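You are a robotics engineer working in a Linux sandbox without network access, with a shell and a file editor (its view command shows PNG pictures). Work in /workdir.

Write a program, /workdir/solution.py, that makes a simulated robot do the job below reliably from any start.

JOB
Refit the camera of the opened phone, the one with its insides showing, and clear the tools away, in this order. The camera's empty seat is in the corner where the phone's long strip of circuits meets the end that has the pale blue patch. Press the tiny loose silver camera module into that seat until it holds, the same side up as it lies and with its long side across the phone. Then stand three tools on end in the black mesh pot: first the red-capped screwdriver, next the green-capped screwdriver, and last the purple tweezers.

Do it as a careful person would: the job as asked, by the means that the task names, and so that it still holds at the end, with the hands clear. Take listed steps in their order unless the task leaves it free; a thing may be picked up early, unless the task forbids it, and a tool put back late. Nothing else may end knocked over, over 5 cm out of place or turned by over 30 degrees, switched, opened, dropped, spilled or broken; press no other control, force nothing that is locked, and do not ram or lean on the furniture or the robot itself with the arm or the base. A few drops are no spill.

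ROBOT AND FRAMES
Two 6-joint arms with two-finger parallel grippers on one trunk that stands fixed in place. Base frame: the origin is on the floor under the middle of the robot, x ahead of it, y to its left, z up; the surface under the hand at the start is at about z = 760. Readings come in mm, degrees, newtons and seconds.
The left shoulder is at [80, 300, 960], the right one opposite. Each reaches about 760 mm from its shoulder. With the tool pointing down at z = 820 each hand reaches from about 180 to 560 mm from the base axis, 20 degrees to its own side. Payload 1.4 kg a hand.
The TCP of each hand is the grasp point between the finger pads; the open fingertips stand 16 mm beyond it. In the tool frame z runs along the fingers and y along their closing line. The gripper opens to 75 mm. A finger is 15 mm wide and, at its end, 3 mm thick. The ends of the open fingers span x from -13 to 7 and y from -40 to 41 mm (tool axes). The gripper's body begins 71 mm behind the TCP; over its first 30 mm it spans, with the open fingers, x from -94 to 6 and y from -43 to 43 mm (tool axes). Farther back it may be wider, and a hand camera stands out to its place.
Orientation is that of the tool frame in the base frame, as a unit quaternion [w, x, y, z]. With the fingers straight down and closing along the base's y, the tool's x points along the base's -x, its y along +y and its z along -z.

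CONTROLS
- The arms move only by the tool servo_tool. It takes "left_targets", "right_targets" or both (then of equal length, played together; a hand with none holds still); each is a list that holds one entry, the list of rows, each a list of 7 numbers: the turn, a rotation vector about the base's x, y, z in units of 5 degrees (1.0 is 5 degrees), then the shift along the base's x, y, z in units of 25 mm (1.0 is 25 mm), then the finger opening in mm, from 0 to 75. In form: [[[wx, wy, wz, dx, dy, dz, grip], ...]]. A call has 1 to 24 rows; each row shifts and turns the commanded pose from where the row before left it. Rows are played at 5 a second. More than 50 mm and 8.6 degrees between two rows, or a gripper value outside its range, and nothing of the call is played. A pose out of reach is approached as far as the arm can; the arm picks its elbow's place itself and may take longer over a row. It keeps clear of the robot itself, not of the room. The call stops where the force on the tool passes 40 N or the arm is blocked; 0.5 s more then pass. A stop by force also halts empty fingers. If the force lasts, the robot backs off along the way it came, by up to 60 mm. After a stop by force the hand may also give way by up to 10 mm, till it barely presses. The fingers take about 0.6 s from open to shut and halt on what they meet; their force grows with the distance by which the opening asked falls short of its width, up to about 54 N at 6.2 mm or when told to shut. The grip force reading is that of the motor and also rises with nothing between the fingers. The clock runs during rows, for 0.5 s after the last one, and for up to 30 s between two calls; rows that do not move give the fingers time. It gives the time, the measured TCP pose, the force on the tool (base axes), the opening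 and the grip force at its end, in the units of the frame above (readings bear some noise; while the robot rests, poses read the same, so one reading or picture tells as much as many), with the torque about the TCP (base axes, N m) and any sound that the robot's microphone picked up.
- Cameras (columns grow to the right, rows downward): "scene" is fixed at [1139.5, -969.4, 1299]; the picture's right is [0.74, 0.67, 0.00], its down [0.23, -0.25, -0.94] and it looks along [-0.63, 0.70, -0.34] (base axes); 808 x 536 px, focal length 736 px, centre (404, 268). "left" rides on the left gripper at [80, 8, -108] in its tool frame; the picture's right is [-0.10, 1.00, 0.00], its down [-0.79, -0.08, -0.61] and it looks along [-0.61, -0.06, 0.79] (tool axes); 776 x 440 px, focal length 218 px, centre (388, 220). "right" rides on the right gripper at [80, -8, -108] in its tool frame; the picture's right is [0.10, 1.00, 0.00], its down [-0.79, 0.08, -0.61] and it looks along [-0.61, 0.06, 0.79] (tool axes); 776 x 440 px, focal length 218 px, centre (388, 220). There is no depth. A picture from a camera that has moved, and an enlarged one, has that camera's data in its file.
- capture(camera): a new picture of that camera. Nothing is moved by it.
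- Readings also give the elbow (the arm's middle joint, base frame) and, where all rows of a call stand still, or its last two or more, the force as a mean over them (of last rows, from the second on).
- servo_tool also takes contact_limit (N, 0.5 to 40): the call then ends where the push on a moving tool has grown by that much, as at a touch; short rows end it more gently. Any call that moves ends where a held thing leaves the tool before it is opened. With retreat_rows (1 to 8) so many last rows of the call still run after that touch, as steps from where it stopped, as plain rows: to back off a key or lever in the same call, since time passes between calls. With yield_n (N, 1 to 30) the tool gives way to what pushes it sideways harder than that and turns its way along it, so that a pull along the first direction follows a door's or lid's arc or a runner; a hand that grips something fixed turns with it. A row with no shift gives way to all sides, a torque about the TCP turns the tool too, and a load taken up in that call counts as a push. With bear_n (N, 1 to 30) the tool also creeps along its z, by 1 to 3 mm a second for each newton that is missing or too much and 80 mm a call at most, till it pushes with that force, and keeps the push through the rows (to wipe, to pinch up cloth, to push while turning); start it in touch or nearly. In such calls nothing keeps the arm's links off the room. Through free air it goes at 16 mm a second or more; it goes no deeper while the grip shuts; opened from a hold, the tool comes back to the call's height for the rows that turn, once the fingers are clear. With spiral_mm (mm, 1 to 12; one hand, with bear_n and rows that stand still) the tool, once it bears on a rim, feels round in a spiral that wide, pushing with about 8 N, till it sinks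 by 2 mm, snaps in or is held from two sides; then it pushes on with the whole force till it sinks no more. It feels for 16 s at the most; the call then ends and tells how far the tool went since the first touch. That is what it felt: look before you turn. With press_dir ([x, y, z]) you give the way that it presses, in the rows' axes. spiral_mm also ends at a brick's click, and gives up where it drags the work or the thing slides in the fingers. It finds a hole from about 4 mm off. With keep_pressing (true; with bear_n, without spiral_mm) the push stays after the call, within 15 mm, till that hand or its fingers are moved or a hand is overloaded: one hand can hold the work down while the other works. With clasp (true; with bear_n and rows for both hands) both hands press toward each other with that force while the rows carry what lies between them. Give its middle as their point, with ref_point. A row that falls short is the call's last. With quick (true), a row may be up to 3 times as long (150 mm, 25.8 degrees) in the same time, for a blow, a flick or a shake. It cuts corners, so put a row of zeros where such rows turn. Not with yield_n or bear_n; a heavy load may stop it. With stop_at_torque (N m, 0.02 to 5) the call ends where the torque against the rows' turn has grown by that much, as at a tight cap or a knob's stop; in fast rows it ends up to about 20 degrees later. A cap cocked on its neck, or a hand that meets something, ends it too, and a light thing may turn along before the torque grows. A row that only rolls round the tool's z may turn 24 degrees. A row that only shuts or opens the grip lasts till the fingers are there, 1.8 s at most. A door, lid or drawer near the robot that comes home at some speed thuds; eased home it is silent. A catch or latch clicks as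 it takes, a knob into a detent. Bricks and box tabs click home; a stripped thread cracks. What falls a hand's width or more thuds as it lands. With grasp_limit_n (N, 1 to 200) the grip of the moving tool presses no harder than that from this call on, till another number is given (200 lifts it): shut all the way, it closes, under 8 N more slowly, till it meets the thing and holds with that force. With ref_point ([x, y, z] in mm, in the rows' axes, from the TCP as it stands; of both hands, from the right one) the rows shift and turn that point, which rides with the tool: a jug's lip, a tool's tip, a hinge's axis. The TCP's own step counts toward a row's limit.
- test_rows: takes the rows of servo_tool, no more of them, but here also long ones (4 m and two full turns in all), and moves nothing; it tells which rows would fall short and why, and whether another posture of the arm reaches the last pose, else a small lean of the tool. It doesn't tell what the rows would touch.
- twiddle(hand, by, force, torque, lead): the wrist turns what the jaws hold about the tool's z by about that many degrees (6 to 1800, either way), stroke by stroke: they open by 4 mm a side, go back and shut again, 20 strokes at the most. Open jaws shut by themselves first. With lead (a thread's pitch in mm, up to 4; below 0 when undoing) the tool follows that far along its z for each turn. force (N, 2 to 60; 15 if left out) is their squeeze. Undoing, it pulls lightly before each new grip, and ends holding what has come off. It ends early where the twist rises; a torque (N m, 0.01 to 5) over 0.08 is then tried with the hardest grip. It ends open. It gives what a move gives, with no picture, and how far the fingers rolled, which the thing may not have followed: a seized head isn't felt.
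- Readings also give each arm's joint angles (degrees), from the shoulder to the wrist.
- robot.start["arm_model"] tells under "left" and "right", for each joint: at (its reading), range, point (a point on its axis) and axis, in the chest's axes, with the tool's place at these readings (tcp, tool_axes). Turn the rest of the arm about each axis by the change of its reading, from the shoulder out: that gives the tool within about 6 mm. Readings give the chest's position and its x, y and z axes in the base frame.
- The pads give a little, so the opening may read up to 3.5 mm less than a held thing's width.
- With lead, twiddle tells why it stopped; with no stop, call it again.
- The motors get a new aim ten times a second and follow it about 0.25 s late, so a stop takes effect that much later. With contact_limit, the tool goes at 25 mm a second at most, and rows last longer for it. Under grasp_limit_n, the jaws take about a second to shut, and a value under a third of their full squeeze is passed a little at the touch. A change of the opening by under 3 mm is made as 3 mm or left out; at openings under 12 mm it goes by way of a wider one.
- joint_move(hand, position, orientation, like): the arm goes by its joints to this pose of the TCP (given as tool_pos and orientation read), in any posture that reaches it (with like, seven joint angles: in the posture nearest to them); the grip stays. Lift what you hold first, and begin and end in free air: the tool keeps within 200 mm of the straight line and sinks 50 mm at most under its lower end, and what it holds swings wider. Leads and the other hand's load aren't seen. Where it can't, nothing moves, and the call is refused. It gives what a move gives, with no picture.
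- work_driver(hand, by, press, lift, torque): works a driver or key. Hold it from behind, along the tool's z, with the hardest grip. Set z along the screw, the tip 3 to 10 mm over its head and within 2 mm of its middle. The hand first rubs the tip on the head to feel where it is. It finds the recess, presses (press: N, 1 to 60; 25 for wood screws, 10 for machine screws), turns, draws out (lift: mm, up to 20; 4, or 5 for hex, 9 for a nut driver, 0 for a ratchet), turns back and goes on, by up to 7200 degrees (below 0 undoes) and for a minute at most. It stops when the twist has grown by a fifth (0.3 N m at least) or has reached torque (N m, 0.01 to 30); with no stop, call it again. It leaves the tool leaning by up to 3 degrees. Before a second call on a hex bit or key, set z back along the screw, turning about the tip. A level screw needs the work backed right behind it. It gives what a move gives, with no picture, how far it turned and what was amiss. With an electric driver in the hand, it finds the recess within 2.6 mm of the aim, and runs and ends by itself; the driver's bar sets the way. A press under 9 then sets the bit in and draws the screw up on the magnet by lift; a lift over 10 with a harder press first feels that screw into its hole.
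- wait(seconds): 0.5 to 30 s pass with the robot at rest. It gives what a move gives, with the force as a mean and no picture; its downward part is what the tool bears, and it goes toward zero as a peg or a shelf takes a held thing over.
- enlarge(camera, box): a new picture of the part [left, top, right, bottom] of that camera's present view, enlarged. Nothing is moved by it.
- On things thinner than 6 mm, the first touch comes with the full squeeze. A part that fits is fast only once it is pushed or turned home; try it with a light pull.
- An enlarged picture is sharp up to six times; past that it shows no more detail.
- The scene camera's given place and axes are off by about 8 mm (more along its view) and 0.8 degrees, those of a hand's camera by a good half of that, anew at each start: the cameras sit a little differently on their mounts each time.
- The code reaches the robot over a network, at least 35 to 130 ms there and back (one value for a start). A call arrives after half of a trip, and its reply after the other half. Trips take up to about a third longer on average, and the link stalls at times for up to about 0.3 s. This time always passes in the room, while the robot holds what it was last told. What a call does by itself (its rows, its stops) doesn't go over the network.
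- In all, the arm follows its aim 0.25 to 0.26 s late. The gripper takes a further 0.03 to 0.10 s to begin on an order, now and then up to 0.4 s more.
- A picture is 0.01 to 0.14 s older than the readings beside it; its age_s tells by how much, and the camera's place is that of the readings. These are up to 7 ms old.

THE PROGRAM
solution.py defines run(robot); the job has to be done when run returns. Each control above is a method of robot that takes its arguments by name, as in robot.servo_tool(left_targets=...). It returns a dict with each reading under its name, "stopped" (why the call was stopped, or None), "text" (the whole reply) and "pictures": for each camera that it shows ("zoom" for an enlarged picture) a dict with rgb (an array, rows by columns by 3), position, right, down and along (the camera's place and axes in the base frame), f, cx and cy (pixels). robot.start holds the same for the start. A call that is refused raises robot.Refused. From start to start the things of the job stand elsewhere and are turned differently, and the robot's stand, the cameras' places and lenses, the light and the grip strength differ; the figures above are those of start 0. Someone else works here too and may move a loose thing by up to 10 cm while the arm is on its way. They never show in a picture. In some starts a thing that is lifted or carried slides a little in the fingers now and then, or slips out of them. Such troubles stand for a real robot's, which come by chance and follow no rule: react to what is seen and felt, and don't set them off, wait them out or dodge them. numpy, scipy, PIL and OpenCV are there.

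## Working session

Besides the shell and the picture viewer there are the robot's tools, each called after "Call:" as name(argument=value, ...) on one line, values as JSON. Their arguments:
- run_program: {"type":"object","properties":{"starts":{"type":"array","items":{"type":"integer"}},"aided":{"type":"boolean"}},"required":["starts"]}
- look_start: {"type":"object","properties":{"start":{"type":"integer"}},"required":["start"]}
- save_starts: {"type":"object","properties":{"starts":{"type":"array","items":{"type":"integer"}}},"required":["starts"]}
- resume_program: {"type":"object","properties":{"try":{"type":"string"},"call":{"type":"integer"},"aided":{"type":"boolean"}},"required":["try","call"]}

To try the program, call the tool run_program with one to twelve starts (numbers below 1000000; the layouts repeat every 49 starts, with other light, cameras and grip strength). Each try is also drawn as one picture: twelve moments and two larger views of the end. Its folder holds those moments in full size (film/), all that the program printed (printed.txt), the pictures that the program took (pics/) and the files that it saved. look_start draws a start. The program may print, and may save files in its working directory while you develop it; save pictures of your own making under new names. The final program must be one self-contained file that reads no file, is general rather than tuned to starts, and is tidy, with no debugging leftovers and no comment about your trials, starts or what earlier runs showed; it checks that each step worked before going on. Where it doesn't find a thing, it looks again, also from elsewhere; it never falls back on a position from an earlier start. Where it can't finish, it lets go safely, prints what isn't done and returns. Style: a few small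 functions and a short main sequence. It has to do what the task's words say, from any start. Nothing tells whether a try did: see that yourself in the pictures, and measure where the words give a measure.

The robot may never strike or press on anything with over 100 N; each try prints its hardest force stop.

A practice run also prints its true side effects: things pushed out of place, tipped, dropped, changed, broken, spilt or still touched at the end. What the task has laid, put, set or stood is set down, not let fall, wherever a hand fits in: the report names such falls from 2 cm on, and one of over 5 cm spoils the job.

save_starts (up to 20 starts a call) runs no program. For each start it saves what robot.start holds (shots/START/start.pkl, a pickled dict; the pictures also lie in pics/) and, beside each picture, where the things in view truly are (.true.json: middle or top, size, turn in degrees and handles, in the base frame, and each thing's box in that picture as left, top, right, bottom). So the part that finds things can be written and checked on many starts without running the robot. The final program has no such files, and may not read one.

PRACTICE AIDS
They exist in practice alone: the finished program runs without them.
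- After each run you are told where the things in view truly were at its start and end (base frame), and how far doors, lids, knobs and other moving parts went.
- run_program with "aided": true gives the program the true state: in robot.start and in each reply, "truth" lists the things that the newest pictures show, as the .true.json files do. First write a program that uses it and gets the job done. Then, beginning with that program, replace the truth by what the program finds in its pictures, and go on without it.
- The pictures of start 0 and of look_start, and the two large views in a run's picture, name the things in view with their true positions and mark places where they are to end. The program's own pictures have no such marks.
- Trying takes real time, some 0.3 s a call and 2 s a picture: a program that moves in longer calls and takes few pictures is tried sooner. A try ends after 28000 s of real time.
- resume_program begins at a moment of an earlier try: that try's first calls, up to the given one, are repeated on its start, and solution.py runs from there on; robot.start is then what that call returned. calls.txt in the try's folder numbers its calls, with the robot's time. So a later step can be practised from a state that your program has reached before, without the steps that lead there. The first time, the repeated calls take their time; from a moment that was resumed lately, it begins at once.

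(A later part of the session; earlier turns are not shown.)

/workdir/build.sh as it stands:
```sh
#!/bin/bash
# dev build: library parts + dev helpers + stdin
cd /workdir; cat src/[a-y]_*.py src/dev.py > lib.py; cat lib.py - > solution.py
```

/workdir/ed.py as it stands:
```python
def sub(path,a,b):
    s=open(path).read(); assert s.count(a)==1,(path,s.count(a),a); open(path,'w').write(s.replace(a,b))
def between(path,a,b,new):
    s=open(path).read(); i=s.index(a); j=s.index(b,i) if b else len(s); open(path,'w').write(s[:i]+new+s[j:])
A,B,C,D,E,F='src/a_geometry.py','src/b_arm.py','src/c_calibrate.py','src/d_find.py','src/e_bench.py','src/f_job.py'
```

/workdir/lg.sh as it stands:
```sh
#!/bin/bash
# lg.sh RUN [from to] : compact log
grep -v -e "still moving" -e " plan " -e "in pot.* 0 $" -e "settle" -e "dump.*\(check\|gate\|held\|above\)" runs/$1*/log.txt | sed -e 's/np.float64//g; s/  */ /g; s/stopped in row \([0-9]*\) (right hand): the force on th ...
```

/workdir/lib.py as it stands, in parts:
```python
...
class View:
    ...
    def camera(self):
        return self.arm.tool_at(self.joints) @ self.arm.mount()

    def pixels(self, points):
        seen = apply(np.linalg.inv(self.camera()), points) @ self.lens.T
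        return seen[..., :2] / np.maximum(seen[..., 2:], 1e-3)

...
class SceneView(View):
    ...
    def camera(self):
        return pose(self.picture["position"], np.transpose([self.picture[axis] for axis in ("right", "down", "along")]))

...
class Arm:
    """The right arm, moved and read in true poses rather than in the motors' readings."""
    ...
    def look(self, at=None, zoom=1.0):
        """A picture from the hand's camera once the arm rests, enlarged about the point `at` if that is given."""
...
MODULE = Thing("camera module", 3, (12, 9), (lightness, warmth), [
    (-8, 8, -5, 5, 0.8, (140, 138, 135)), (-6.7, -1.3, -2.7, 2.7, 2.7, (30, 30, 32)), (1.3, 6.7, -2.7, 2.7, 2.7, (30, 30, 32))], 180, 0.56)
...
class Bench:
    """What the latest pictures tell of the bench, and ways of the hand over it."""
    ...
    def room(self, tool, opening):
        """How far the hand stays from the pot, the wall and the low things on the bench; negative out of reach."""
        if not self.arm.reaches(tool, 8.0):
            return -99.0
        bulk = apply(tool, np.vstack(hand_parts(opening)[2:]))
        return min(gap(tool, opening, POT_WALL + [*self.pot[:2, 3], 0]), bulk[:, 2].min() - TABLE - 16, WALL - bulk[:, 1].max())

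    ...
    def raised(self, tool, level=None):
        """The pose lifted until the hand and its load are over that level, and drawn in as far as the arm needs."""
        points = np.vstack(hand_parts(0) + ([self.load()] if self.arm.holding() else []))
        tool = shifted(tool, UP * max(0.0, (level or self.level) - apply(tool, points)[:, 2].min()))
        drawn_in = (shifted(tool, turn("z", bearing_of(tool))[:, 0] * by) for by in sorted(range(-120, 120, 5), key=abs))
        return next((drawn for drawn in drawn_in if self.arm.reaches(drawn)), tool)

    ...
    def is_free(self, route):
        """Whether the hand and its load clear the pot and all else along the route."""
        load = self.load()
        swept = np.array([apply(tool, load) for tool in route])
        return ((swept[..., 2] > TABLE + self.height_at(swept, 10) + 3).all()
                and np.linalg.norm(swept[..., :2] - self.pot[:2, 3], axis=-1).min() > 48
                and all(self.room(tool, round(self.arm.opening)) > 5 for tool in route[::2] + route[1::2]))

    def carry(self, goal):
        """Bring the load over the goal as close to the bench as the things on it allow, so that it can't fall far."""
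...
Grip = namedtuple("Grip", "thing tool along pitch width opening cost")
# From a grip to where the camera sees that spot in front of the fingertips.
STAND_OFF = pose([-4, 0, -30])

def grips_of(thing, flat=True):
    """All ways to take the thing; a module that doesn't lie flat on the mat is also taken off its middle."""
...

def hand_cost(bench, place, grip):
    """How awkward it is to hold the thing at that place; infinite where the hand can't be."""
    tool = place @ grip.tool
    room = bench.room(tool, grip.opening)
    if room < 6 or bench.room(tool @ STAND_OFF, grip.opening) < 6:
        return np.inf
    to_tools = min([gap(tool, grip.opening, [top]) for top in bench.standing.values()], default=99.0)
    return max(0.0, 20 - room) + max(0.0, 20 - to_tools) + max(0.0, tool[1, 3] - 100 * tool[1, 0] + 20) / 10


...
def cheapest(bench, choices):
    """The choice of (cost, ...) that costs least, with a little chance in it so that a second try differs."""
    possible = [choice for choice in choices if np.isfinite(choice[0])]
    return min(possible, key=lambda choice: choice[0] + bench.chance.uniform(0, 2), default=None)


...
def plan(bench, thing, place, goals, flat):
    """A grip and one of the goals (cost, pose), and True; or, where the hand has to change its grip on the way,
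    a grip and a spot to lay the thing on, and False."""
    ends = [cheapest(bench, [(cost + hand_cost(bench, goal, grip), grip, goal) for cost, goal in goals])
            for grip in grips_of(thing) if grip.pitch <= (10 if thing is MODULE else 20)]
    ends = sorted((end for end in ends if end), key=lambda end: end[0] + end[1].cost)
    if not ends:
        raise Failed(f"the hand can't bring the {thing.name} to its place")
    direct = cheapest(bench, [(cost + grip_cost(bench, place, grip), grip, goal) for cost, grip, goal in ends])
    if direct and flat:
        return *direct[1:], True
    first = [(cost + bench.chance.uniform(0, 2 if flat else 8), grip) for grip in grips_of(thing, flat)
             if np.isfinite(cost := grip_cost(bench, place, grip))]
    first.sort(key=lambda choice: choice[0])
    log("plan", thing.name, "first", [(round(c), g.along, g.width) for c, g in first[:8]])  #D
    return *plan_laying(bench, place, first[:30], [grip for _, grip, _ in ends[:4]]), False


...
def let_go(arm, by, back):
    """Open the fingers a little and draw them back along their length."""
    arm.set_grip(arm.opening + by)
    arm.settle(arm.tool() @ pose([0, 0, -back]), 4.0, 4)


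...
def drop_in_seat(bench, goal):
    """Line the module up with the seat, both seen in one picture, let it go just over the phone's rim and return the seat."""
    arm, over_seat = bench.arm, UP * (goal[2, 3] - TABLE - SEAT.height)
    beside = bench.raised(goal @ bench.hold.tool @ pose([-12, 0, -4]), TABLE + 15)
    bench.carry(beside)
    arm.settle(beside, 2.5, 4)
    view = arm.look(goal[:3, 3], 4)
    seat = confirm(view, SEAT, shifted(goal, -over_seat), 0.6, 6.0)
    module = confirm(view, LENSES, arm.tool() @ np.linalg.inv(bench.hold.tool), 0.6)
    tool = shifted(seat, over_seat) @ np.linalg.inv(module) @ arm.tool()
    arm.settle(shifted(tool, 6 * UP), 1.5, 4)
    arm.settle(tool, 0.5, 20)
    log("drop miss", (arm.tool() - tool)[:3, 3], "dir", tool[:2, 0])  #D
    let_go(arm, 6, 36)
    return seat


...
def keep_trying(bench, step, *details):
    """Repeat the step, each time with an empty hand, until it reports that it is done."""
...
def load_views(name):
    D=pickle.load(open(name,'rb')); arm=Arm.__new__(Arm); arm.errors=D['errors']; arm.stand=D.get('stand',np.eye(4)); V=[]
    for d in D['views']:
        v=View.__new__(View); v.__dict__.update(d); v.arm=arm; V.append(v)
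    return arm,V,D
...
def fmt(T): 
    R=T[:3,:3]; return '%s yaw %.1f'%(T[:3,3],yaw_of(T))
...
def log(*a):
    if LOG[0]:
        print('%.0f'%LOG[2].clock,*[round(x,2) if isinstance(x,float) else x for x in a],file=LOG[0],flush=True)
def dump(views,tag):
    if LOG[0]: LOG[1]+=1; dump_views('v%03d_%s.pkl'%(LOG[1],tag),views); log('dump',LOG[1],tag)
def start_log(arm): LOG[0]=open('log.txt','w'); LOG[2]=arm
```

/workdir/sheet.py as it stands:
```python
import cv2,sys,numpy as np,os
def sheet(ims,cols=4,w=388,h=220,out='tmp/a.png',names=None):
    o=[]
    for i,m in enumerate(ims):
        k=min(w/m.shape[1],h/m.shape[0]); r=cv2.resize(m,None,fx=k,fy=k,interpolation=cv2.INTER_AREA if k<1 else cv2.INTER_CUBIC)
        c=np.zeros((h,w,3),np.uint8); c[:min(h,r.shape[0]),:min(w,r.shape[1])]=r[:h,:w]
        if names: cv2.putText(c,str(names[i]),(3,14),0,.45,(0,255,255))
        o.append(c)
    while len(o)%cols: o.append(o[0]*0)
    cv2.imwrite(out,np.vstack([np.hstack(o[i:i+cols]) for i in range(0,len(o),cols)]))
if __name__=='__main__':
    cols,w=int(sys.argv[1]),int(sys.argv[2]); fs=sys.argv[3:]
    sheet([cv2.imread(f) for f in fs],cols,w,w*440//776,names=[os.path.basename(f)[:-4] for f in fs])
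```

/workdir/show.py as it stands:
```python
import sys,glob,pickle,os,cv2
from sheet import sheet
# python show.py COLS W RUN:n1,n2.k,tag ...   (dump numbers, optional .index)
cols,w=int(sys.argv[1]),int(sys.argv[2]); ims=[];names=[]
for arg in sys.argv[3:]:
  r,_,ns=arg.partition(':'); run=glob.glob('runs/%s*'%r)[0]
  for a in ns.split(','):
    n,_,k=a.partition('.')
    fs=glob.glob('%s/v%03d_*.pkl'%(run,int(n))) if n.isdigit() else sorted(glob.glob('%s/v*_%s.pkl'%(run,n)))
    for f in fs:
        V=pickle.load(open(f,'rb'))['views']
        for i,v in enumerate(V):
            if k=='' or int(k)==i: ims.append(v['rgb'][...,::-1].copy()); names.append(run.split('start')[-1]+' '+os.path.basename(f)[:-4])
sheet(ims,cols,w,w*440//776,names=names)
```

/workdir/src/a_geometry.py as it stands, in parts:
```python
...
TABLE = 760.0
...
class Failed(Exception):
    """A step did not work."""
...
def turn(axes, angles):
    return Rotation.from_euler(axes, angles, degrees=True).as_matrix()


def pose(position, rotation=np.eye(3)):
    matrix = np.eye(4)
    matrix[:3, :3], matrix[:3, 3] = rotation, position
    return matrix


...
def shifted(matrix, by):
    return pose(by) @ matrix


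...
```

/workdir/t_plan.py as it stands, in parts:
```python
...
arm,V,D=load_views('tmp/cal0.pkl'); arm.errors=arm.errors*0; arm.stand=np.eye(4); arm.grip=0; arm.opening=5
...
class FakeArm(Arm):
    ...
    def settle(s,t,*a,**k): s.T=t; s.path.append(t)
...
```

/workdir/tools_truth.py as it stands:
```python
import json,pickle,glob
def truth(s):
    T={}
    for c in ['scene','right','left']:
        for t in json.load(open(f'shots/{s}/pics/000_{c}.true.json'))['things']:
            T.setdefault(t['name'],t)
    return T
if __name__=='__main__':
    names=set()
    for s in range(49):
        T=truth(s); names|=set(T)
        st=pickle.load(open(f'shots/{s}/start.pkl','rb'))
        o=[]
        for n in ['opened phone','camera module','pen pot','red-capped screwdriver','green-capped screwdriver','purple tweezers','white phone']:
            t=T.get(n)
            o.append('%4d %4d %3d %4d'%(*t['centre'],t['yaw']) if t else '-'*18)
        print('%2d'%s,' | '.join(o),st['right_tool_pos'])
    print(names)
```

View /workdir/tmp/a.png

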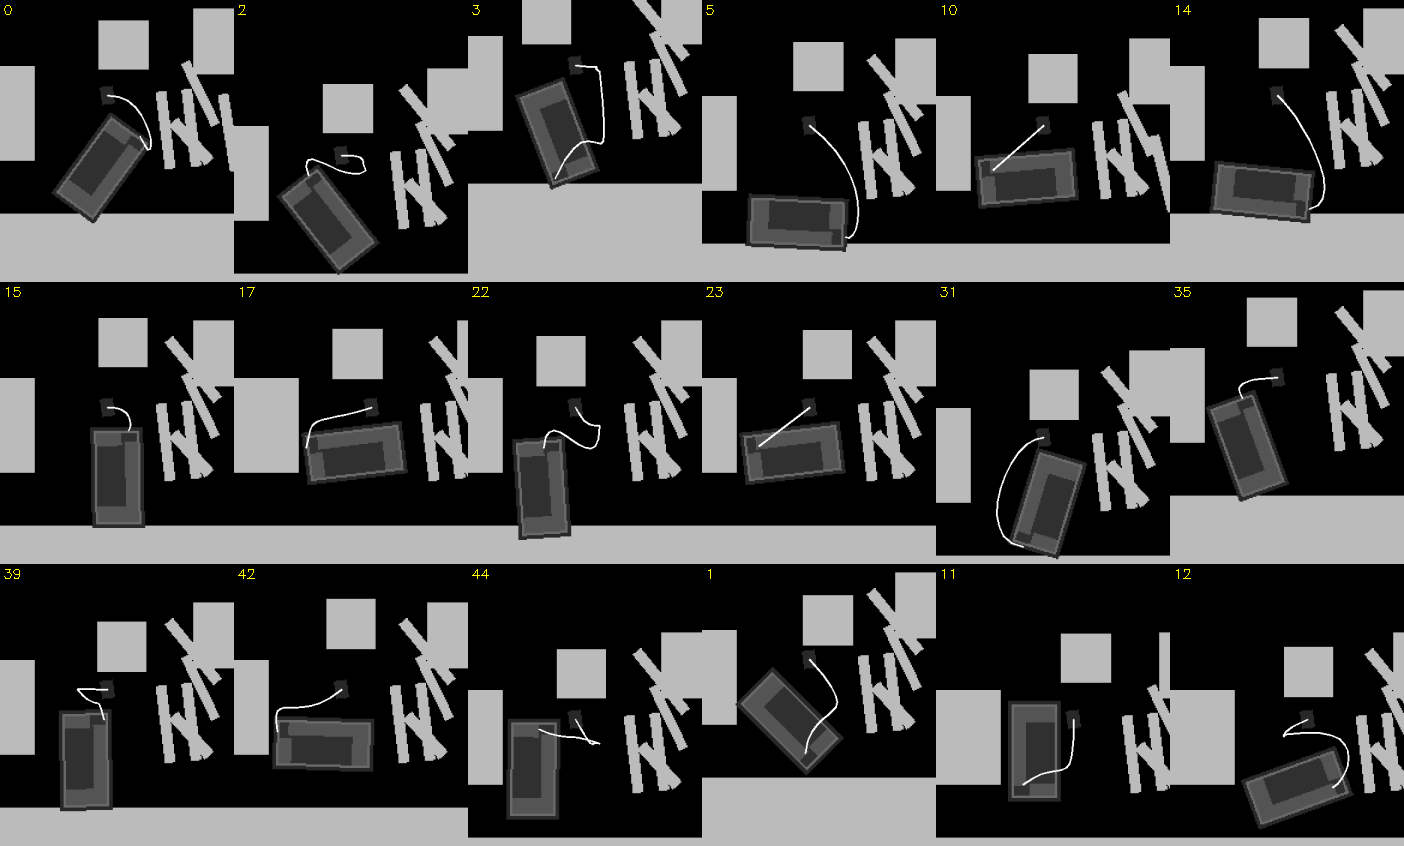

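```bash
cd /workdir; cat > tmp/e3.py <<'EOF'
from ed import *
sub(E,'''# From a grip to where the camera sees that spot in front of the fingertips.
STAND_OFF = pose([-4, 0, -30])''','''# From a grip to where the camera sees that spot in front of the fingertips: from above, and from close beside it.
STAND_OFF, BESIDE = pose([-4, 0, -30]), pose([-12, 0, -4])''')
sub(E,'def hand_cost(bench, place, grip):','def hand_cost(bench, place, grip, way_in=STAND_OFF):')
sub(E,'bench.room(tool @ STAND_OFF, grip.opening) < 6','bench.room(tool @ way_in, grip.opening) < 7')
sub(E,'''    ends = [cheapest(bench, [(cost + hand_cost(bench, goal, grip), grip, goal) for cost, goal in goals])
            for grip in grips_of(thing) if grip.pitch <= (10 if thing is MODULE else 20)]
''','''    way_in, most_pitch = (BESIDE, 10) if thing is MODULE else (STAND_OFF, 20)
    ends = [cheapest(bench, [(cost + hand_cost(bench, goal, grip, way_in), grip, goal) for cost, goal in goals])
            for grip in grips_of(thing) if grip.pitch <= most_pitch]
''')
sub(E,'axis=-1).min() > 48','axis=-1).min() > 44')
sub(F,'pose([-12, 0, -4])','BESIDE')
EOF
python tmp/e3.py; cat > sab.txt <<'EOF'
# practice drops about the seat, to try the recovery
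RNG=np.random.default_rng(5); LEFT=[6]
_drop=drop_in_seat
def drop_in_seat(bench,goal):
    if not LEFT[0]: return _drop(bench,goal)
    LEFT[0]-=1
    for _ in range(100):
        r,a=RNG.uniform(4,24),RNG.uniform(0,360); g=shifted(goal,turn('z',a)@[r,0,0])@pose([0,0,0],turn('z',RNG.uniform(-50,50)))
        t=bench.raised(g@bench.hold.tool,TABLE+15)
        if bench.room(t,20)>7 and g[0,3]>330: break
    log('SABOTAGE',fmt(np.linalg.inv(goal)@g))
    bench.carry(t); bench.arm.settle(t,2.,4); bench.arm.stopped_at=t; let_go(bench.arm,6,36)
    dump([bench.arm.look(g[:3,3],5)],'sab')
    raise Failed('sab')
def run(robot):
    global print
    bench = Bench(Arm(robot)); start_log(bench.arm); RNG.random(int(robot.start['pictures']['right']['rgb'].sum()%97))
    keep_trying(bench,learn_arm); _print=print; print=lambda *a,**k: _print(*a,**k) if k else None
    r=keep_trying(bench,refit_camera) or keep_trying(bench,refit_camera); _print(r,LEFT)
EOF
./build.sh < sab.txt; OMP_NUM_THREADS=1 python t_plan.py "[2,10,23,39,44,6,31,32]" | cut -c1-170
```

```text
2 R(a0 w16 p-20 c15)L15D(a0 w16 p0 c0)L15 | R(a22 w9 p0 c0)L28D(a-30 w9 p0 c2) | D(a-30 w9 p0 c0) | R(a22 w15 p30 c9)L28D(a-30 w15 p0 c0)
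10 D(a0 w16 p-20 c14)L113 | R(a22 w9 p0 c0)L28D(a-30 w9 p0 c0) | D(a-30 w9 p0 c0) | D(a-30 w15 p0 c7)
23 D(a0 w16 p-20 c6)L113 | R(a22 w9 p0 c0)L28D(a-30 w9 p0 c1) | D(a-30 w9 p0 c7) | R(a22 w15 p36 c19)L28D(a-30 w15 p0 c0)
39 R(a0 w16 p-20 c14)L15D(a0 w10 p0 c1)L45 | R(a22 w9 p0 c0)L28D(a-30 w9 p0 c1) | D(a-30 w9 p0 c3) | R(a22 w15 p36 c13)L28D(a-30 w15 p0 c0)
44 R(a0 w10 p36 c22)L15D(a0 w10 p0 c0)L45 | R(a22 w9 p0 c0)L28D(a-30 w9 p0 c0) | D(a-30 w9 p0 c0) | R(a22 w15 p30 c8)L28D(a-30 w15 p0 c0)
6 D(a0 w16 p-10 c2)L15 | D(a-30 w9 p10 c2) | D(a-30 w9 p0 c0) | R(a-30 w15 p36 c22)L152D(a-30 w15 p0 c0)
31 D(a0 w16 p-20 c16)L28 | R(a22 w9 p0 c0)L28D(a-30 w9 p0 c0) | D(a-30 w9 p0 c0) | R(a22 w15 p36 c9)L28D(a-30 w15 p0 c0)
32 R(a0 w10 p36 c20)L15D(a0 w10 p0 c0)L15 | D(a-30 w9 p10 c12) | D(a-30 w9 p0 c0) | R(a22 w15 p20 c7)L152D(a-30 w15 p0 c0)
```

Call:
run_program(starts=[204,205,206,213])

```text
start 204: the program ran to its end; ended at 1370 s after 986 calls; force stops 0; side effects: rear camera tipped; picture: runs/023_start204/film.png
truly, at the start (base frame, mm): opened phone middle [440.0, -205.0, 763.0], turned 102.0 degrees; red-capped screwdriver middle [478.0, -317.0, 766.0], turned 87.0 degrees; pen pot middle [629.0, -153.0, 809.0], turned -99.0 degrees; green-capped screwdriver middle [482.0, -360.0, 766.0], turned 87.0 degrees; purple tweezers middle [603.0, -363.0, 766.0], turned 39.0 degrees; opened phone side key middle [411.0, -252.0, 764.0], slid to -0.0 (shut 0.0, open 1.0); steel pry card middle [463.0, -360.0, 760.0], turned -138.0 degrees; red swivel cap middle [539.0, -309.0, 770.0], turned to -2.9 degrees (shut 0.0, open 360.0); green swivel cap middle [543.0, -352.0, 770.0], turned to -2.9 degrees (shut 0.0, open 360.0); camera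 module middle [540.0, -220.0, 761.0], turned -82.0 degrees; heating plate switch middle [463.0, -468.0, 780.0], turned to -11.0 degrees (shut -11.0, open 11.0); steel tweezers leg middle [548.0, -379.0, 763.0], turned to -0.0 degrees (shut 0.0, open 1.0); steel tweezers middle [543.0, -375.0, 763.0], turned -154.0 degrees; purple tweezers leg middle [599.0, -363.0, 766.0], turned to -0.0 degrees (shut 0.0, open 1.0); tape roll middle [616.0, -420.0, 770.0], turned -160.0 degrees; bubble wrap middle [632.0, -416.0, 761.0], its own corners [[583.0, -364.0, 761.0], [577.0, -460.0, 761.0], [681.0, -468.0, 761.0], [687.0, -372.0, 761.0]], 100% lying open
truly, at the end (base frame, mm): opened phone middle [440.0, -205.0, 763.0], turned 102.0 degrees; red-capped screwdriver middle [478.0, -317.0, 766.0], turned 87.0 degrees; pen pot middle [629.0, -153.0, 809.0], turned -99.0 degrees; green-capped screwdriver middle [482.0, -360.0, 766.0], turned 87.0 degrees; purple tweezers middle [603.0, -363.0, 766.0], turned 39.0 degrees; camera module middle [441.0, -277.0, 766.0], turned -166.0 degrees; red swivel cap middle [539.0, -309.0, 770.0], turned to -2.9 degrees (shut 0.0, open 360.0); opened phone side key middle [411.0, -252.0, 764.0], slid to -0.0 (shut 0.0, open 1.0); green swivel cap middle [543.0, -352.0, 770.0], turned to -2.9 degrees (shut 0.0, open 360.0); cracked black phone side key middle [542.0, -89.0, 764.0], slid to -0.0 (shut 0.0, open 1.0); steel pry card middle [463.0, -360.0, 760.0], turned -138.0 degrees; steel tweezers middle [543.0, -375.0, 763.0], turned -154.0 degrees; steel tweezers leg middle [548.0, -379.0, 763.0], turned to -0.0 degrees (shut 0.0, open 1.0); cracked black phone middle [505.0, -54.0, 764.0], turned -88.0 degrees; purple tweezers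 leg middle [599.0, -363.0, 766.0], turned to -0.0 degrees (shut 0.0, open 1.0); white phone side key middle [545.0, -4.0, 765.0], slid to -0.0 (shut 0.0, open 1.0)
truly, parts that move: opened phone side key slides from 0 (shut) to 1 (open) mm: -0 at the start, -0 to -0 on the way, -0 at the end; red swivel cap turns from 0 (shut) to 360 (open) degrees: -2.9 at the start, -2.9 to -2.9 on the way, -2.9 at the end; green swivel cap turns from 0 (shut) to 360 (open) degrees: -2.9 at the start, -2.9 to -2.9 on the way, -2.9 at the end; heating plate switch turns from -11 (shut) to 11 (open) degrees: -11 at the start, -11 to -11 on the way, -11 at the end; steel tweezers leg turns from 0 (shut) to 1 (open) degrees: -0 at the start, -0 to -0 on the way, -0 at the end; purple tweezers leg turns from 0 (shut) to 1 (open) degrees: -0 at the start, -0 to -0 on the way, -0 at the end; heating plate dial turns from 0 (shut) to 240 (open) degrees: 0 at the start, 0 to 0 on the way, 0 at the end; cracked black phone side key slides from 0 (shut) to 1 (open) mm: -0 at the start, -0 to -0 on the way, -0 at the end
False [5]

start 205: the program ran to its end; ended at 1231 s after 896 calls; force stops 0; side effects: none; picture: runs/023_start205/film.png
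truly, at the start (base frame, mm): opened phone middle [383.0, -153.0, 763.0], turned 54.0 degrees; red-capped screwdriver middle [428.0, -267.0, 766.0], turned 87.0 degrees; pen pot middle [584.0, -135.0, 809.0], turned 149.0 degrees; green-capped screwdriver middle [432.0, -310.0, 766.0], turned 87.0 degrees; purple tweezers middle [553.0, -313.0, 766.0], turned 39.0 degrees; steel pry card middle [413.0, -310.0, 760.0], turned -138.0 degrees; green swivel cap middle [493.0, -302.0, 770.0], turned to -2.9 degrees (shut 0.0, open 360.0); red swivel cap middle [489.0, -259.0, 770.0], turned to -2.9 degrees (shut 0.0, open 360.0); heating plate switch middle [413.0, -418.0, 780.0], turned to -11.0 degrees (shut -11.0, open 11.0); steel tweezers leg middle [498.0, -329.0, 763.0], turned to -0.0 degrees (shut 0.0, open 1.0); steel tweezers middle [493.0, -325.0, 763.0], turned -154.0 degrees; purple tweezers leg middle [549.0, -313.0, 766.0], turned to -0.0 degrees (shut 0.0, open 1.0); camera module middle [490.0, -170.0, 761.0], turned -82.0 degrees; tape roll middle [566.0, -370.0, 770.0], turned -160.0 degrees; bubble wrap middle [582.0, -366.0, 761.0], its own corners [[533.0, -314.0, 761.0], [527.0, -410.0, 761.0], [631.0, -418.0, 761.0], [637.0, -322.0, 761.0]], 100% lying open; screen heating plate middle [511.0, -494.0, 771.0], turned -93.0 degrees
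truly, at the end (base frame, mm): opened phone middle [382.0, -153.0, 763.0], turned 52.0 degrees; red-capped screwdriver middle [428.0, -267.0, 766.0], turned 87.0 degrees; pen pot middle [584.0, -135.0, 809.0], turned 149.0 degrees; green-capped screwdriver middle [432.0, -310.0, 766.0], turned 87.0 degrees; purple tweezers middle [553.0, -313.0, 766.0], turned 39.0 degrees; camera module middle [325.0, -196.0, 763.0], turned 52.0 degrees; opened phone side key middle [328.0, -162.0, 764.0], slid to -0.0 (shut 0.0, open 1.0); steel pry card middle [413.0, -310.0, 760.0], turned -138.0 degrees; red swivel cap middle [489.0, -259.0, 770.0], turned to -3.0 degrees (shut 0.0, open 360.0); green swivel cap middle [493.0, -302.0, 770.0], turned to -2.9 degrees (shut 0.0, open 360.0); steel tweezers leg middle [498.0, -329.0, 763.0], turned to -0.0 degrees (shut 0.0, open 1.0); steel tweezers middle [493.0, -325.0, 763.0], turned -154.0 degrees; cracked black phone side key middle [492.0, -39.0, 764.0], slid to -0.0 (shut 0.0, open 1.0); cracked black phone middle [455.0, -4.0, 764.0], turned -88.0 degrees; heating plate switch middle [413.0, -418.0, 780.0], turned to -11.0 degrees (shut -11.0, open 11.0); purple tweezers leg middle [549.0, -313.0, 766.0], turned to -0.0 degrees (shut 0.0, open 1.0)
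truly, parts that move: green swivel cap turns from 0 (shut) to 360 (open) degrees: -2.9 at the start, -2.9 to -2.9 on the way, -2.9 at the end; red swivel cap turns from 0 (shut) to 360 (open) degrees: -2.9 at the start, -3 to -2.9 on the way, -3 at the end; heating plate switch turns from -11 (shut) to 11 (open) degrees: -11 at the start, -11 to -11 on the way, -11 at the end; steel tweezers leg turns from 0 (shut) to 1 (open) degrees: -0 at the start, -0 to -0 on the way, -0 at the end; purple tweezers leg turns from 0 (shut) to 1 (open) degrees: -0 at the start, -0 to -0 on the way, -0 at the end; heating plate dial turns from 0 (shut) to 240 (open) degrees: 0 at the start, 0 to 0 on the way, 0 at the end; white phone side key slides from 0 (shut) to 1 (open) mm: -0 at the start, -0 to -0 on the way, -0 at the end; opened phone side key slides from 0 (shut) to 1 (open) mm: -0 at the start, -0 to -0 on the way, -0 at the end
True [0]

start 206: the program ran to its end; ended at 714 s after 534 calls; force stops 0; side effects: none; picture: runs/023_start206/film.png
truly, at the start (base frame, mm): opened phone middle [402.0, -142.0, 763.0], turned -85.0 degrees; red-capped screwdriver middle [428.0, -267.0, 766.0], turned 87.0 degrees; pen pot middle [568.0, -186.0, 809.0], turned 127.0 degrees; green-capped screwdriver middle [432.0, -310.0, 766.0], turned 87.0 degrees; purple tweezers middle [410.0, -370.0, 764.0], turned -166.0 degrees; steel pry card middle [413.0, -310.0, 760.0], turned -138.0 degrees; purple tweezers leg middle [414.0, -372.0, 764.0], turned to -0.0 degrees (shut 0.0, open 1.0); green swivel cap middle [493.0, -302.0, 770.0], turned to -2.9 degrees (shut 0.0, open 360.0); red swivel cap middle [489.0, -259.0, 770.0], turned to -2.9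 degrees (shut 0.0, open 360.0); heating plate switch middle [413.0, -418.0, 780.0], turned to -11.0 degrees (shut -11.0, open 11.0); steel tweezers leg middle [498.0, -329.0, 763.0], turned to -0.0 degrees (shut 0.0, open 1.0); steel tweezers middle [493.0, -325.0, 763.0], turned -154.0 degrees; camera module middle [490.0, -170.0, 761.0], turned -82.0 degrees; tape roll middle [566.0, -370.0, 770.0], turned -160.0 degrees; bubble wrap middle [582.0, -366.0, 761.0], its own corners [[533.0, -314.0, 761.0], [527.0, -410.0, 761.0], [630.0, -418.0, 761.0], [637.0, -322.0, 761.0]], 100% lying open; screen heating plate middle [511.0, -494.0, 771.0], turned -93.0 degrees
truly, at the end (base frame, mm): opened phone middle [439.0, -148.0, 763.0], turned -51.0 degrees; red-capped screwdriver middle [428.0, -267.0, 766.0], turned 87.0 degrees; pen pot middle [568.0, -186.0, 809.0], turned 127.0 degrees; green-capped screwdriver middle [432.0, -310.0, 766.0], turned 87.0 degrees; purple tweezers middle [410.0, -370.0, 764.0], turned -166.0 degrees; camera module middle [410.0, -83.0, 763.0], turned 133.0 degrees; opened phone side key middle [443.0, -93.0, 764.0], slid to -0.0 (shut 0.0, open 1.0); cracked black phone middle [455.0, -4.0, 764.0], turned -88.0 degrees; white phone middle [456.0, 79.0, 765.0], turned -85.0 degrees; yellowed phone case middle [456.0, 79.0, 765.0], turned -85.0 degrees; red swivel cap middle [489.0, -259.0, 770.0], turned to -3.0 degrees (shut 0.0, open 360.0); alcohol bottle middle [580.0, 73.0, 808.0], turned 14.0 degrees; lid middle [580.0, 73.0, 852.0], turned 14.0 degrees; steel pry card middle [413.0, -310.0, 760.0], turned -138.0 degrees; green swivel cap middle [493.0, -302.0, 770.0], turned to -2.9 degrees (shut 0.0, open 360.0); steel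 tweezers middle [493.0, -325.0, 763.0], turned -154.0 degrees
truly, parts that move: purple tweezers leg turns from 0 (shut) to 1 (open) degrees: -0 at the start, -0 to -0 on the way, -0 at the end; green swivel cap turns from 0 (shut) to 360 (open) degrees: -2.9 at the start, -2.9 to -2.9 on the way, -2.9 at the end; red swivel cap turns from 0 (shut) to 360 (open) degrees: -2.9 at the start, -3 to -2.9 on the way, -3 at the end; heating plate switch turns from -11 (shut) to 11 (open) degrees: -11 at the start, -11 to -11 on the way, -11 at the end; steel tweezers leg turns from 0 (shut) to 1 (open) degrees: -0 at the start, -0 to -0 on the way, -0 at the end; heating plate dial turns from 0 (shut) to 240 (open) degrees: 0 at the start, 0 to 0 on the way, 0 at the end; white phone side key slides from 0 (shut) to 1 (open) mm: -0 at the start, -0 to -0 on the way, -0 at the end; cracked black phone side key slides from 0 (shut) to 1 (open) mm: -0 at the start, -0 to -0 on the way, -0 at the end
True [3]

start 213: the program ran to its end; ended at 1433 s after 972 calls; force stops 0; side effects: rear camera tipped; picture: runs/023_start213/film.png
truly, at the start (base frame, mm): opened phone middle [414.0, -192.0, 763.0], turned -83.0 degrees; red-capped screwdriver middle [428.0, -317.0, 766.0], turned 87.0 degrees; pen pot middle [579.0, -197.0, 809.0], turned 47.0 degrees; green-capped screwdriver middle [432.0, -360.0, 766.0], turned 87.0 degrees; purple tweezers middle [553.0, -363.0, 766.0], turned 39.0 degrees; steel pry card middle [413.0, -360.0, 760.0], turned -138.0 degrees; red swivel cap middle [489.0, -309.0, 770.0], turned to -2.9 degrees (shut 0.0, open 360.0); green swivel cap middle [493.0, -352.0, 770.0], turned to -2.9 degrees (shut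 0.0, open 360.0); camera module middle [490.0, -220.0, 761.0], turned -82.0 degrees; steel tweezers leg middle [498.0, -379.0, 763.0], turned to -0.0 degrees (shut 0.0, open 1.0); steel tweezers middle [493.0, -375.0, 763.0], turned -154.0 degrees; heating plate switch middle [413.0, -468.0, 780.0], turned to -11.0 degrees (shut -11.0, open 11.0); purple tweezers leg middle [549.0, -363.0, 766.0], turned to -0.0 degrees (shut 0.0, open 1.0); tape roll middle [566.0, -420.0, 770.0], turned -160.0 degrees; bubble wrap middle [582.0, -416.0, 761.0], its own corners [[533.0, -364.0, 761.0], [527.0, -460.0, 761.0], [631.0, -468.0, 761.0], [637.0, -372.0, 761.0]], 100% lying open; cracked black phone middle [455.0, -54.0, 764.0], turned -88.0 degrees
truly, at the end (base frame, mm): opened phone middle [414.0, -192.0, 763.0], turned -83.0 degrees; red-capped screwdriver middle [428.0, -317.0, 766.0], turned 87.0 degrees; pen pot middle [579.0, -197.0, 809.0], turned 47.0 degrees; green-capped screwdriver middle [432.0, -360.0, 766.0], turned 87.0 degrees; purple tweezers middle [553.0, -363.0, 766.0], turned 39.0 degrees; red swivel cap middle [489.0, -309.0, 770.0], turned to -2.9 degrees (shut 0.0, open 360.0); opened phone side key middle [447.0, -148.0, 764.0], slid to -0.0 (shut 0.0, open 1.0); camera module middle [438.0, -123.0, 767.0], turned -138.0 degrees; green swivel cap middle [493.0, -352.0, 770.0], turned to -2.9 degrees (shut 0.0, open 360.0); purple tweezers leg middle [549.0, -363.0, 766.0], turned to -0.0 degrees (shut 0.0, open 1.0); steel tweezers middle [493.0, -375.0, 763.0], turned -154.0 degrees; steel tweezers leg middle [498.0, -379.0, 763.0], turned to -0.0 degrees (shut 0.0, open 1.0); steel pry card middle [413.0, -360.0, 760.0], turned -138.0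 degrees; cracked black phone middle [455.0, -54.0, 764.0], turned -88.0 degrees; tape roll middle [566.0, -420.0, 770.0], turned -160.0 degrees; bubble wrap middle [582.0, -416.0, 761.0], its own corners [[533.0, -364.0, 761.0], [527.0, -460.0, 761.0], [631.0, -468.0, 761.0], [637.0, -372.0, 761.0]], 100% lying open
truly, parts that move: red swivel cap turns from 0 (shut) to 360 (open) degrees: -2.9 at the start, -2.9 to -2.9 on the way, -2.9 at the end; green swivel cap turns from 0 (shut) to 360 (open) degrees: -2.9 at the start, -2.9 to -2.9 on the way, -2.9 at the end; steel tweezers leg turns from 0 (shut) to 1 (open) degrees: -0 at the start, -0 to -0 on the way, -0 at the end; heating plate switch turns from -11 (shut) to 11 (open) degrees: -11 at the start, -11 to -11 on the way, -11 at the end; purple tweezers leg turns from 0 (shut) to 1 (open) degrees: -0 at the start, -0 to -0 on the way, -0 at the end; heating plate dial turns from 0 (shut) to 240 (open) degrees: 0 at the start, 0 to 0 on the way, 0 at the end; white phone side key slides from 0 (shut) to 1 (open) mm: -0 at the start, -0 to -0 on the way, -0 at the end; opened phone side key slides from 0 (shut) to 1 (open) mm: -0 at the start, -0 to -0 on the way, -0 at the end
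False [5]
```

```bash
cd /workdir; for s in 204 205 206 213; do echo == $s; ./lg.sh 023_start$s | grep -e SABOT -e TROUBLE -e " grip " -e touch -e shut -e "seek module" -e "find phone" | sed -e 's/ \[\] .*//; s/grip .*(\(.*\)) goal.* \(.*\)/grip \1 \2/; s/TROUBLE the/T/;s/camera module/m/' | head -$([ $s = 205 ] && echo 70 || echo 22) | cut -d' ' -f2- | tr '\n' '|' | sed 's/SABOT/\nSABOT/g'; echo; done; python show.py 4 390 023_start204:sab 023_start213:sab 023_start205:sab 023_start206:sab; ls runs/023_start204/*.pkl runs/023_start213/*.pkl | grep -e missed -e confirm | cut -d/ -f2,3 | cut -c10- | head -30| tr '\n' ' '
```

```text
== 204
find phone [ 455.28 -210.28 763. ] yaw 100.8 0.72|grip 0, 0, 16, 28 True|touch [ 2.41 -0.71 -1.3 ]|shut [ 1.09 -0.26 0.14] 15.7|
SABOTAGE [ 1.72 -10.36 0. ] yaw -18.4|TROUBLE sab|find phone [ 455.54 -210.16 763. ] yaw 101.1 0.73|seek module [ 459.14 -277.4 765. ] yaw 7.0 0.59|seek module [ 452.26 -285.58 765. ] yaw 8.5 0.58|seek module [ 259.15 -178.19 765. ] yaw 90.9 0.64|seek module [ 488.34 -259.14 765. ] yaw 10.8 0.62|seek module [ 625.28 -194.66 765. ] yaw 152.7 0.57|T m is not to be seen|find phone [ 455.44 -210.23 763. ] yaw 101.0 0.71|seek module [ 488.6 -260.53 765. ] yaw 12.3 0.61|seek module [ 489.24 -259.58 765. ] yaw 11.8 0.61|seek module [ 617.51 -380.35 765. ] yaw 30.8 0.65|seek module [ 488.24 -259.21 765. ] yaw 11.6 0.62|seek module [ 538.48 -166.81 765. ] yaw 149.4 0.59|T m is not to be seen|find phone [ 455.51 -210.48 763. ] yaw 100.9 0.71|seek module [ 489.11 -259.62 765. ] yaw 11.0 0.65|
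== 205
find phone [ 371.99 -151.81 763. ] yaw 53.9 0.75|grip 0, 0, 16, 28 True|touch [ 0.61 -0.8 -0.27]|shut [ 3.51 0.63 -0.3 ] 15.7|
SABOTAGE [23.48 -0.3 0. ] yaw 34.4|TROUBLE sab|find phone [ 371.97 -151.75 763. ] yaw 54.0 0.72|seek module [ 336.27 -207.98 765. ] yaw 173.8 0.96|grip 0, 0, 16, 24 False|touch [1.17 0.2 0.66]|shut [-1.05 -0.59 0.38] 15.7|touch [1.55 0.8 0.84]|find phone [ 372.75 -151.96 763. ] yaw 54.1 0.73|grip 0, 0, 16, 28 True|touch [-2.2 0.13 -0.55]|shut [4.25 0.29 0.13] 15.7|
SABOTAGE [11.12 18.51 0. ] yaw 17.9|TROUBLE sab|find phone [ 372.86 -151.56 763. ] yaw 54.2 0.73|seek module [ 338.85 -188.06 765. ] yaw 156.8 0.75|seek module [ 338.89 -188.43 765. ] yaw 156.0 0.94|grip 0, 0, 16, 24 False|touch [-0.88 -1.57 1.08]|shut [1.5 0.7 0.05] 0.0|T fingers missed the m|find phone [ 372.44 -151.71 763. ] yaw 53.7 0.71|seek module [ 342.31 -189.78 765. ] yaw 148.4 0.93|grip 0, 0, 16, 24 False|touch [-1.78 -1.44 1.46]|shut [ 3.28 -0.11 0.1 ] 0.2|T fingers missed the m|find phone [ 372.21 -151.22 763. ] yaw 53.6 0.71|seek module [ 341.44 -189.29 765. ] yaw 149.1 0.95|grip 0, 0, 16, 24 False|touch [0.86 0.1 1.02]|shut [3.27 0.68 0.32] 0.0|T fingers missed the m|find phone [ 372.55 -152.35 763. ] yaw 53.9 0.72|seek module [ 341.13 -189.59 765. ] yaw 149.7 0.94|grip 0, 0, 16, 24 False|touch [ 1.78 -0.1 1.08]|shut [1.88 0.6 0.45] 0.0|T fingers missed the m|find phone [ 371.66 -152.27 763. ] yaw 52.7 0.72|seek module [ 340.72 -187.39 765. ] yaw 149.4 0.92|grip 0, 0, 16, 24 False|touch [-1.6 -1.07 1.11]|shut [0.86 0.12 0.33] 15.7|touch [1.26 0.71 0.18]|find phone [ 371.18 -151.57 763. ] yaw 52.0 0.72|grip 0, 0, 10, 22 True|touch [-0.5 1.19 -0.67]|shut [2.4 0.67 0.05] 9.4|
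SABOTAGE [22.32 4.15 0. ] yaw -17.3|TROUBLE sab|find phone [ 370.77 -152.18 763. ] yaw 51.8 0.7|seek module [ 333.51 -204.11 765. ] yaw 124.6 0.92|grip 0, 10, 16, 24 False|touch [-2.57 -0.69 0.71]|shut [ 3.53 0.31 -0.19] 0.0|T fingers missed the m|find phone [ 371.33 -151.23 763. ] yaw 51.8 0.73|seek module [ 332.62 -200.61 765. ] yaw 124.2 0.93|grip -6, 0, 16, 24 False|touch [ 0.18 0.57 -1.77]|shut [ 0.58 -1.12 0.32] 15.7|touch [0.85 0.4 1.04]|find phone [ 370.84 -150.47 763. ] yaw 51.6 0.74|grip 0, 0, 10, 22 True|touch [ 0.27 0.14 -0.64]|
== 206
find phone [ 402.03 -148.26 763. ] yaw -85.4 0.69|grip 0, -20, 16, 28 True|touch [ 1.78 -0.08 1.48]|shut [ 2.25 -0.51 -0.16] 15.6|
SABOTAGE [9.11 8.42 0. ] yaw 43.5|TROUBLE sab|find phone [ 402.04 -148.81 763. ] yaw -85.5 0.69|seek module [404.25 -88.36 765. ] yaw 55.5 0.95|grip 0, 30, 16, 24 False|touch [-2.45 -2.37 -2.46]|shut [ 2.72 1.83 -0.14] 15.6|touch [0.81 0.71 3.03]|find phone [ 401.66 -149.23 763. ] yaw -85.5 0.68|grip 0, 0, 10, 22 True|touch [0.79 0.76 1.34]|shut [ 1.9 -1.06 -0.14] 9.5|
SABOTAGE [ 2.89 -7.19 0. ] yaw -34.3|TROUBLE sab|find phone [ 401.53 -149.46 763. ] yaw -85.3 0.7|seek module [416.72 -85.98 765. ] yaw 151.5 0.95|grip 0, 0, 10, 18 False|touch [-0.76 0.08 1.79]|
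== 213
find phone [ 423.25 -193.13 763. ] yaw -82.7 0.73|grip 0, 0, 16, 28 True|touch [ 1.41 -0.58 -0.85]|shut [ 0.98 -0.04 -0.63] 15.6|
SABOTAGE [ 5.4 -5.73 0. ] yaw 29.8|TROUBLE stopped in row 10 (right hand): the held thing left the tool|find phone [ 422.63 -193.18 763. ] yaw -83.2 0.71|seek module [ 487. -126.98 765. ] yaw 15.1 0.56|seek module [ 394.79 -140.86 765. ] yaw 7.4 0.54|seek module [ 517.24 -463.75 765. ] yaw 177.8 0.57|seek module [ 394.36 -142.48 765. ] yaw 5.8 0.56|seek module [ 445.23 -242.91 765. ] yaw 7.2 0.54|T m is not to be seen|find phone [ 423.78 -193.09 763. ] yaw -82.8 0.73|seek module [ 487.32 -127.15 765. ] yaw 16.2 0.62|seek module [ 508.9 -126.63 765. ] yaw 176.9 0.61|seek module [ 565.26 -377.15 765. ] yaw 20.3 0.63|seek module [ 395.01 -142.52 765. ] yaw 5.6 0.57|seek module [ 509.41 -289.78 765. ] yaw 143.9 0.62|T m is not to be seen|find phone [ 422.88 -193.08 763. ] yaw -82.8 0.71|seek module [ 502.24 -126.01 765. ] yaw 0.2 0.61|
204/v005_confirm.pkl 213/v005_confirm.pkl 
```

View /workdir/tmp/a.png

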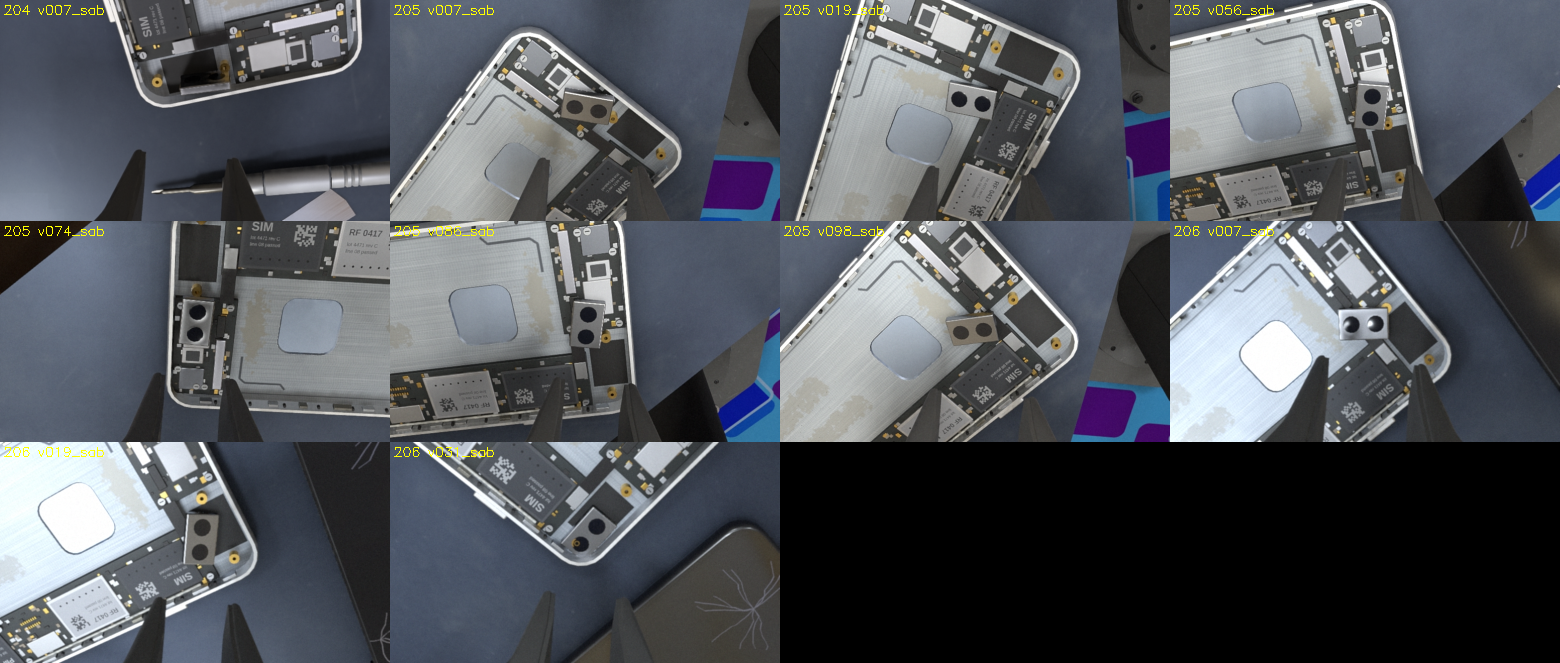

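```bash
cd /workdir; ./lg.sh 023_start213 100 140 | grep -v -e step -e dump | head -12 | cut -c1-170;  ./lg.sh 023_start206 480 800 | grep -v -e step -e dump -e bared -e foot -e "find pot" | cut -c1-120 | tail -22; cat > crop.py <<'EOF'
# python crop.py RUN tag x,y,z half n cols : crops of the dumps about a point -> tmp/a.png
import sys,glob
from lib import *
from sheet import sheet
a=sys.argv; ims=[];names=[]; half,n,cols=float(a[1]),int(a[2]),int(a[3])
for spec in a[4:]:
  run,tag,p=spec.split(':'); p=np.array(eval(p),float)
  k=0
  for f in sorted(glob.glob('runs/%s/v*%s*.pkl'%(run,tag))):
    v=load_views(f)[1][0]; c=v.pixels(p); r=half*v.lens[0,0]/np.linalg.norm(v.camera()[:3,3]-p)
    if (c<0).any() or c[0]>776 or c[1]>440: continue
    ims.append(cv2.warpAffine(v.rgb[...,::-1].copy(),np.array([[130/r,0,130-c[0]*130/r],[0,130/r,130-c[1]*130/r]]),(260,260),flags=cv2.INTER_CUBIC)); names.append(run[-3:]+' '+f.split('/')[-1][:4]); k+=1
    if k==n: break
sheet(ims,cols,260,260,names=names)
EOF
python crop.py 25 6 6 023_start213:seek:447,-124,765 023_start204:seek:456,-282,765
```

```text
100 pot bared 0
105 confirm camera module [2.28 0.21 0. ] yaw -0.2 0.99
115 bear 3 tip [ 502.17 -221.39 759.15] w 27.9 [-1.6, -0.6, 4.5] []
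115 touch [ 1.41 -0.58 -0.85]
118 shut [ 0.98 -0.04 -0.63] 15.6
118 pot bared 0
118 SABOTAGE [ 5.4 -5.73 0. ] yaw 29.8
118 carry 788.0 [ 427.48 -118.76 791. ] yaw 127.1 via [ 481.05 -144.24] [ 467.5 -113.8]
130 TROUBLE stopped in row 10 (right hand): the held thing left the tool [] [ 440.78 -114.41 808.38] yaw 159.2 0.0
625 find phone [ 394.66 -156.37 763. ] yaw -79.4 0.67
625 find module [ 487.2 -338.29 763. ] yaw 22.3 0.43
632 seek module [406.27 -84.68 765. ] yaw 9.5 0.94
632 module in seat [5.64 1.01 1.5 ] yaw -0.8
632 grip [ 0. -0.81 14.1 ] yaw -90.0 (0, 10, 16, 24) goal [460. -90. 763.] yaw 9.8 False
641 confirm camera module [0.08 0.93 0. ] yaw 0.1 0.97
649 bear 3 tip [405.1 -81.42 767.96] w 23.5 [-3.2, -1.8, 5.8] []
649 touch [-0.46 0.4 5.13]
652 shut [ 4.72 1.7 -2.48] 0.0
661 TROUBLE the fingers missed the camera module [] [412.17 -84.01 809.04] yaw -80.2 11.9
683 find phone [ 438.62 -154.63 763. ] yaw -50.7 0.67
683 find module [ 492.2 -335.98 763. ] yaw 24.5 0.45
690 seek module [411.7 -88.66 765. ] yaw 41.5 0.92
690 module in seat [2.14 0.48 1.5 ] yaw 2.2
690 press [411.87 -88.66 780.5 ] yaw -138.4 0
698 confirm camera module [ 1.34 -0.04 0. ] yaw 0.2 0.99
703 bear 3 tip [411.09 -89.34 763.95] w 0.0 [-6.2, -4.8, 5.0] ['heard: snap']
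703 touch [-1.55 -1.32 -0.55]
706 bear 10 tip [411.25 -89.01 763.23] w 0.0 [-1.2, -1.0, 10.0] []
708 bear 18 tip [411.4 -88.92 761.85] w 0.0 [-5.4, -3.7, 17.5] []
711 bear 1 tip [411.53 -88.86 763.25] w 0.0 [-1.3, -0.5, 7.0] []
714 confirm camera module [1.03 0.57 0. ] yaw 0.9 0.99
```

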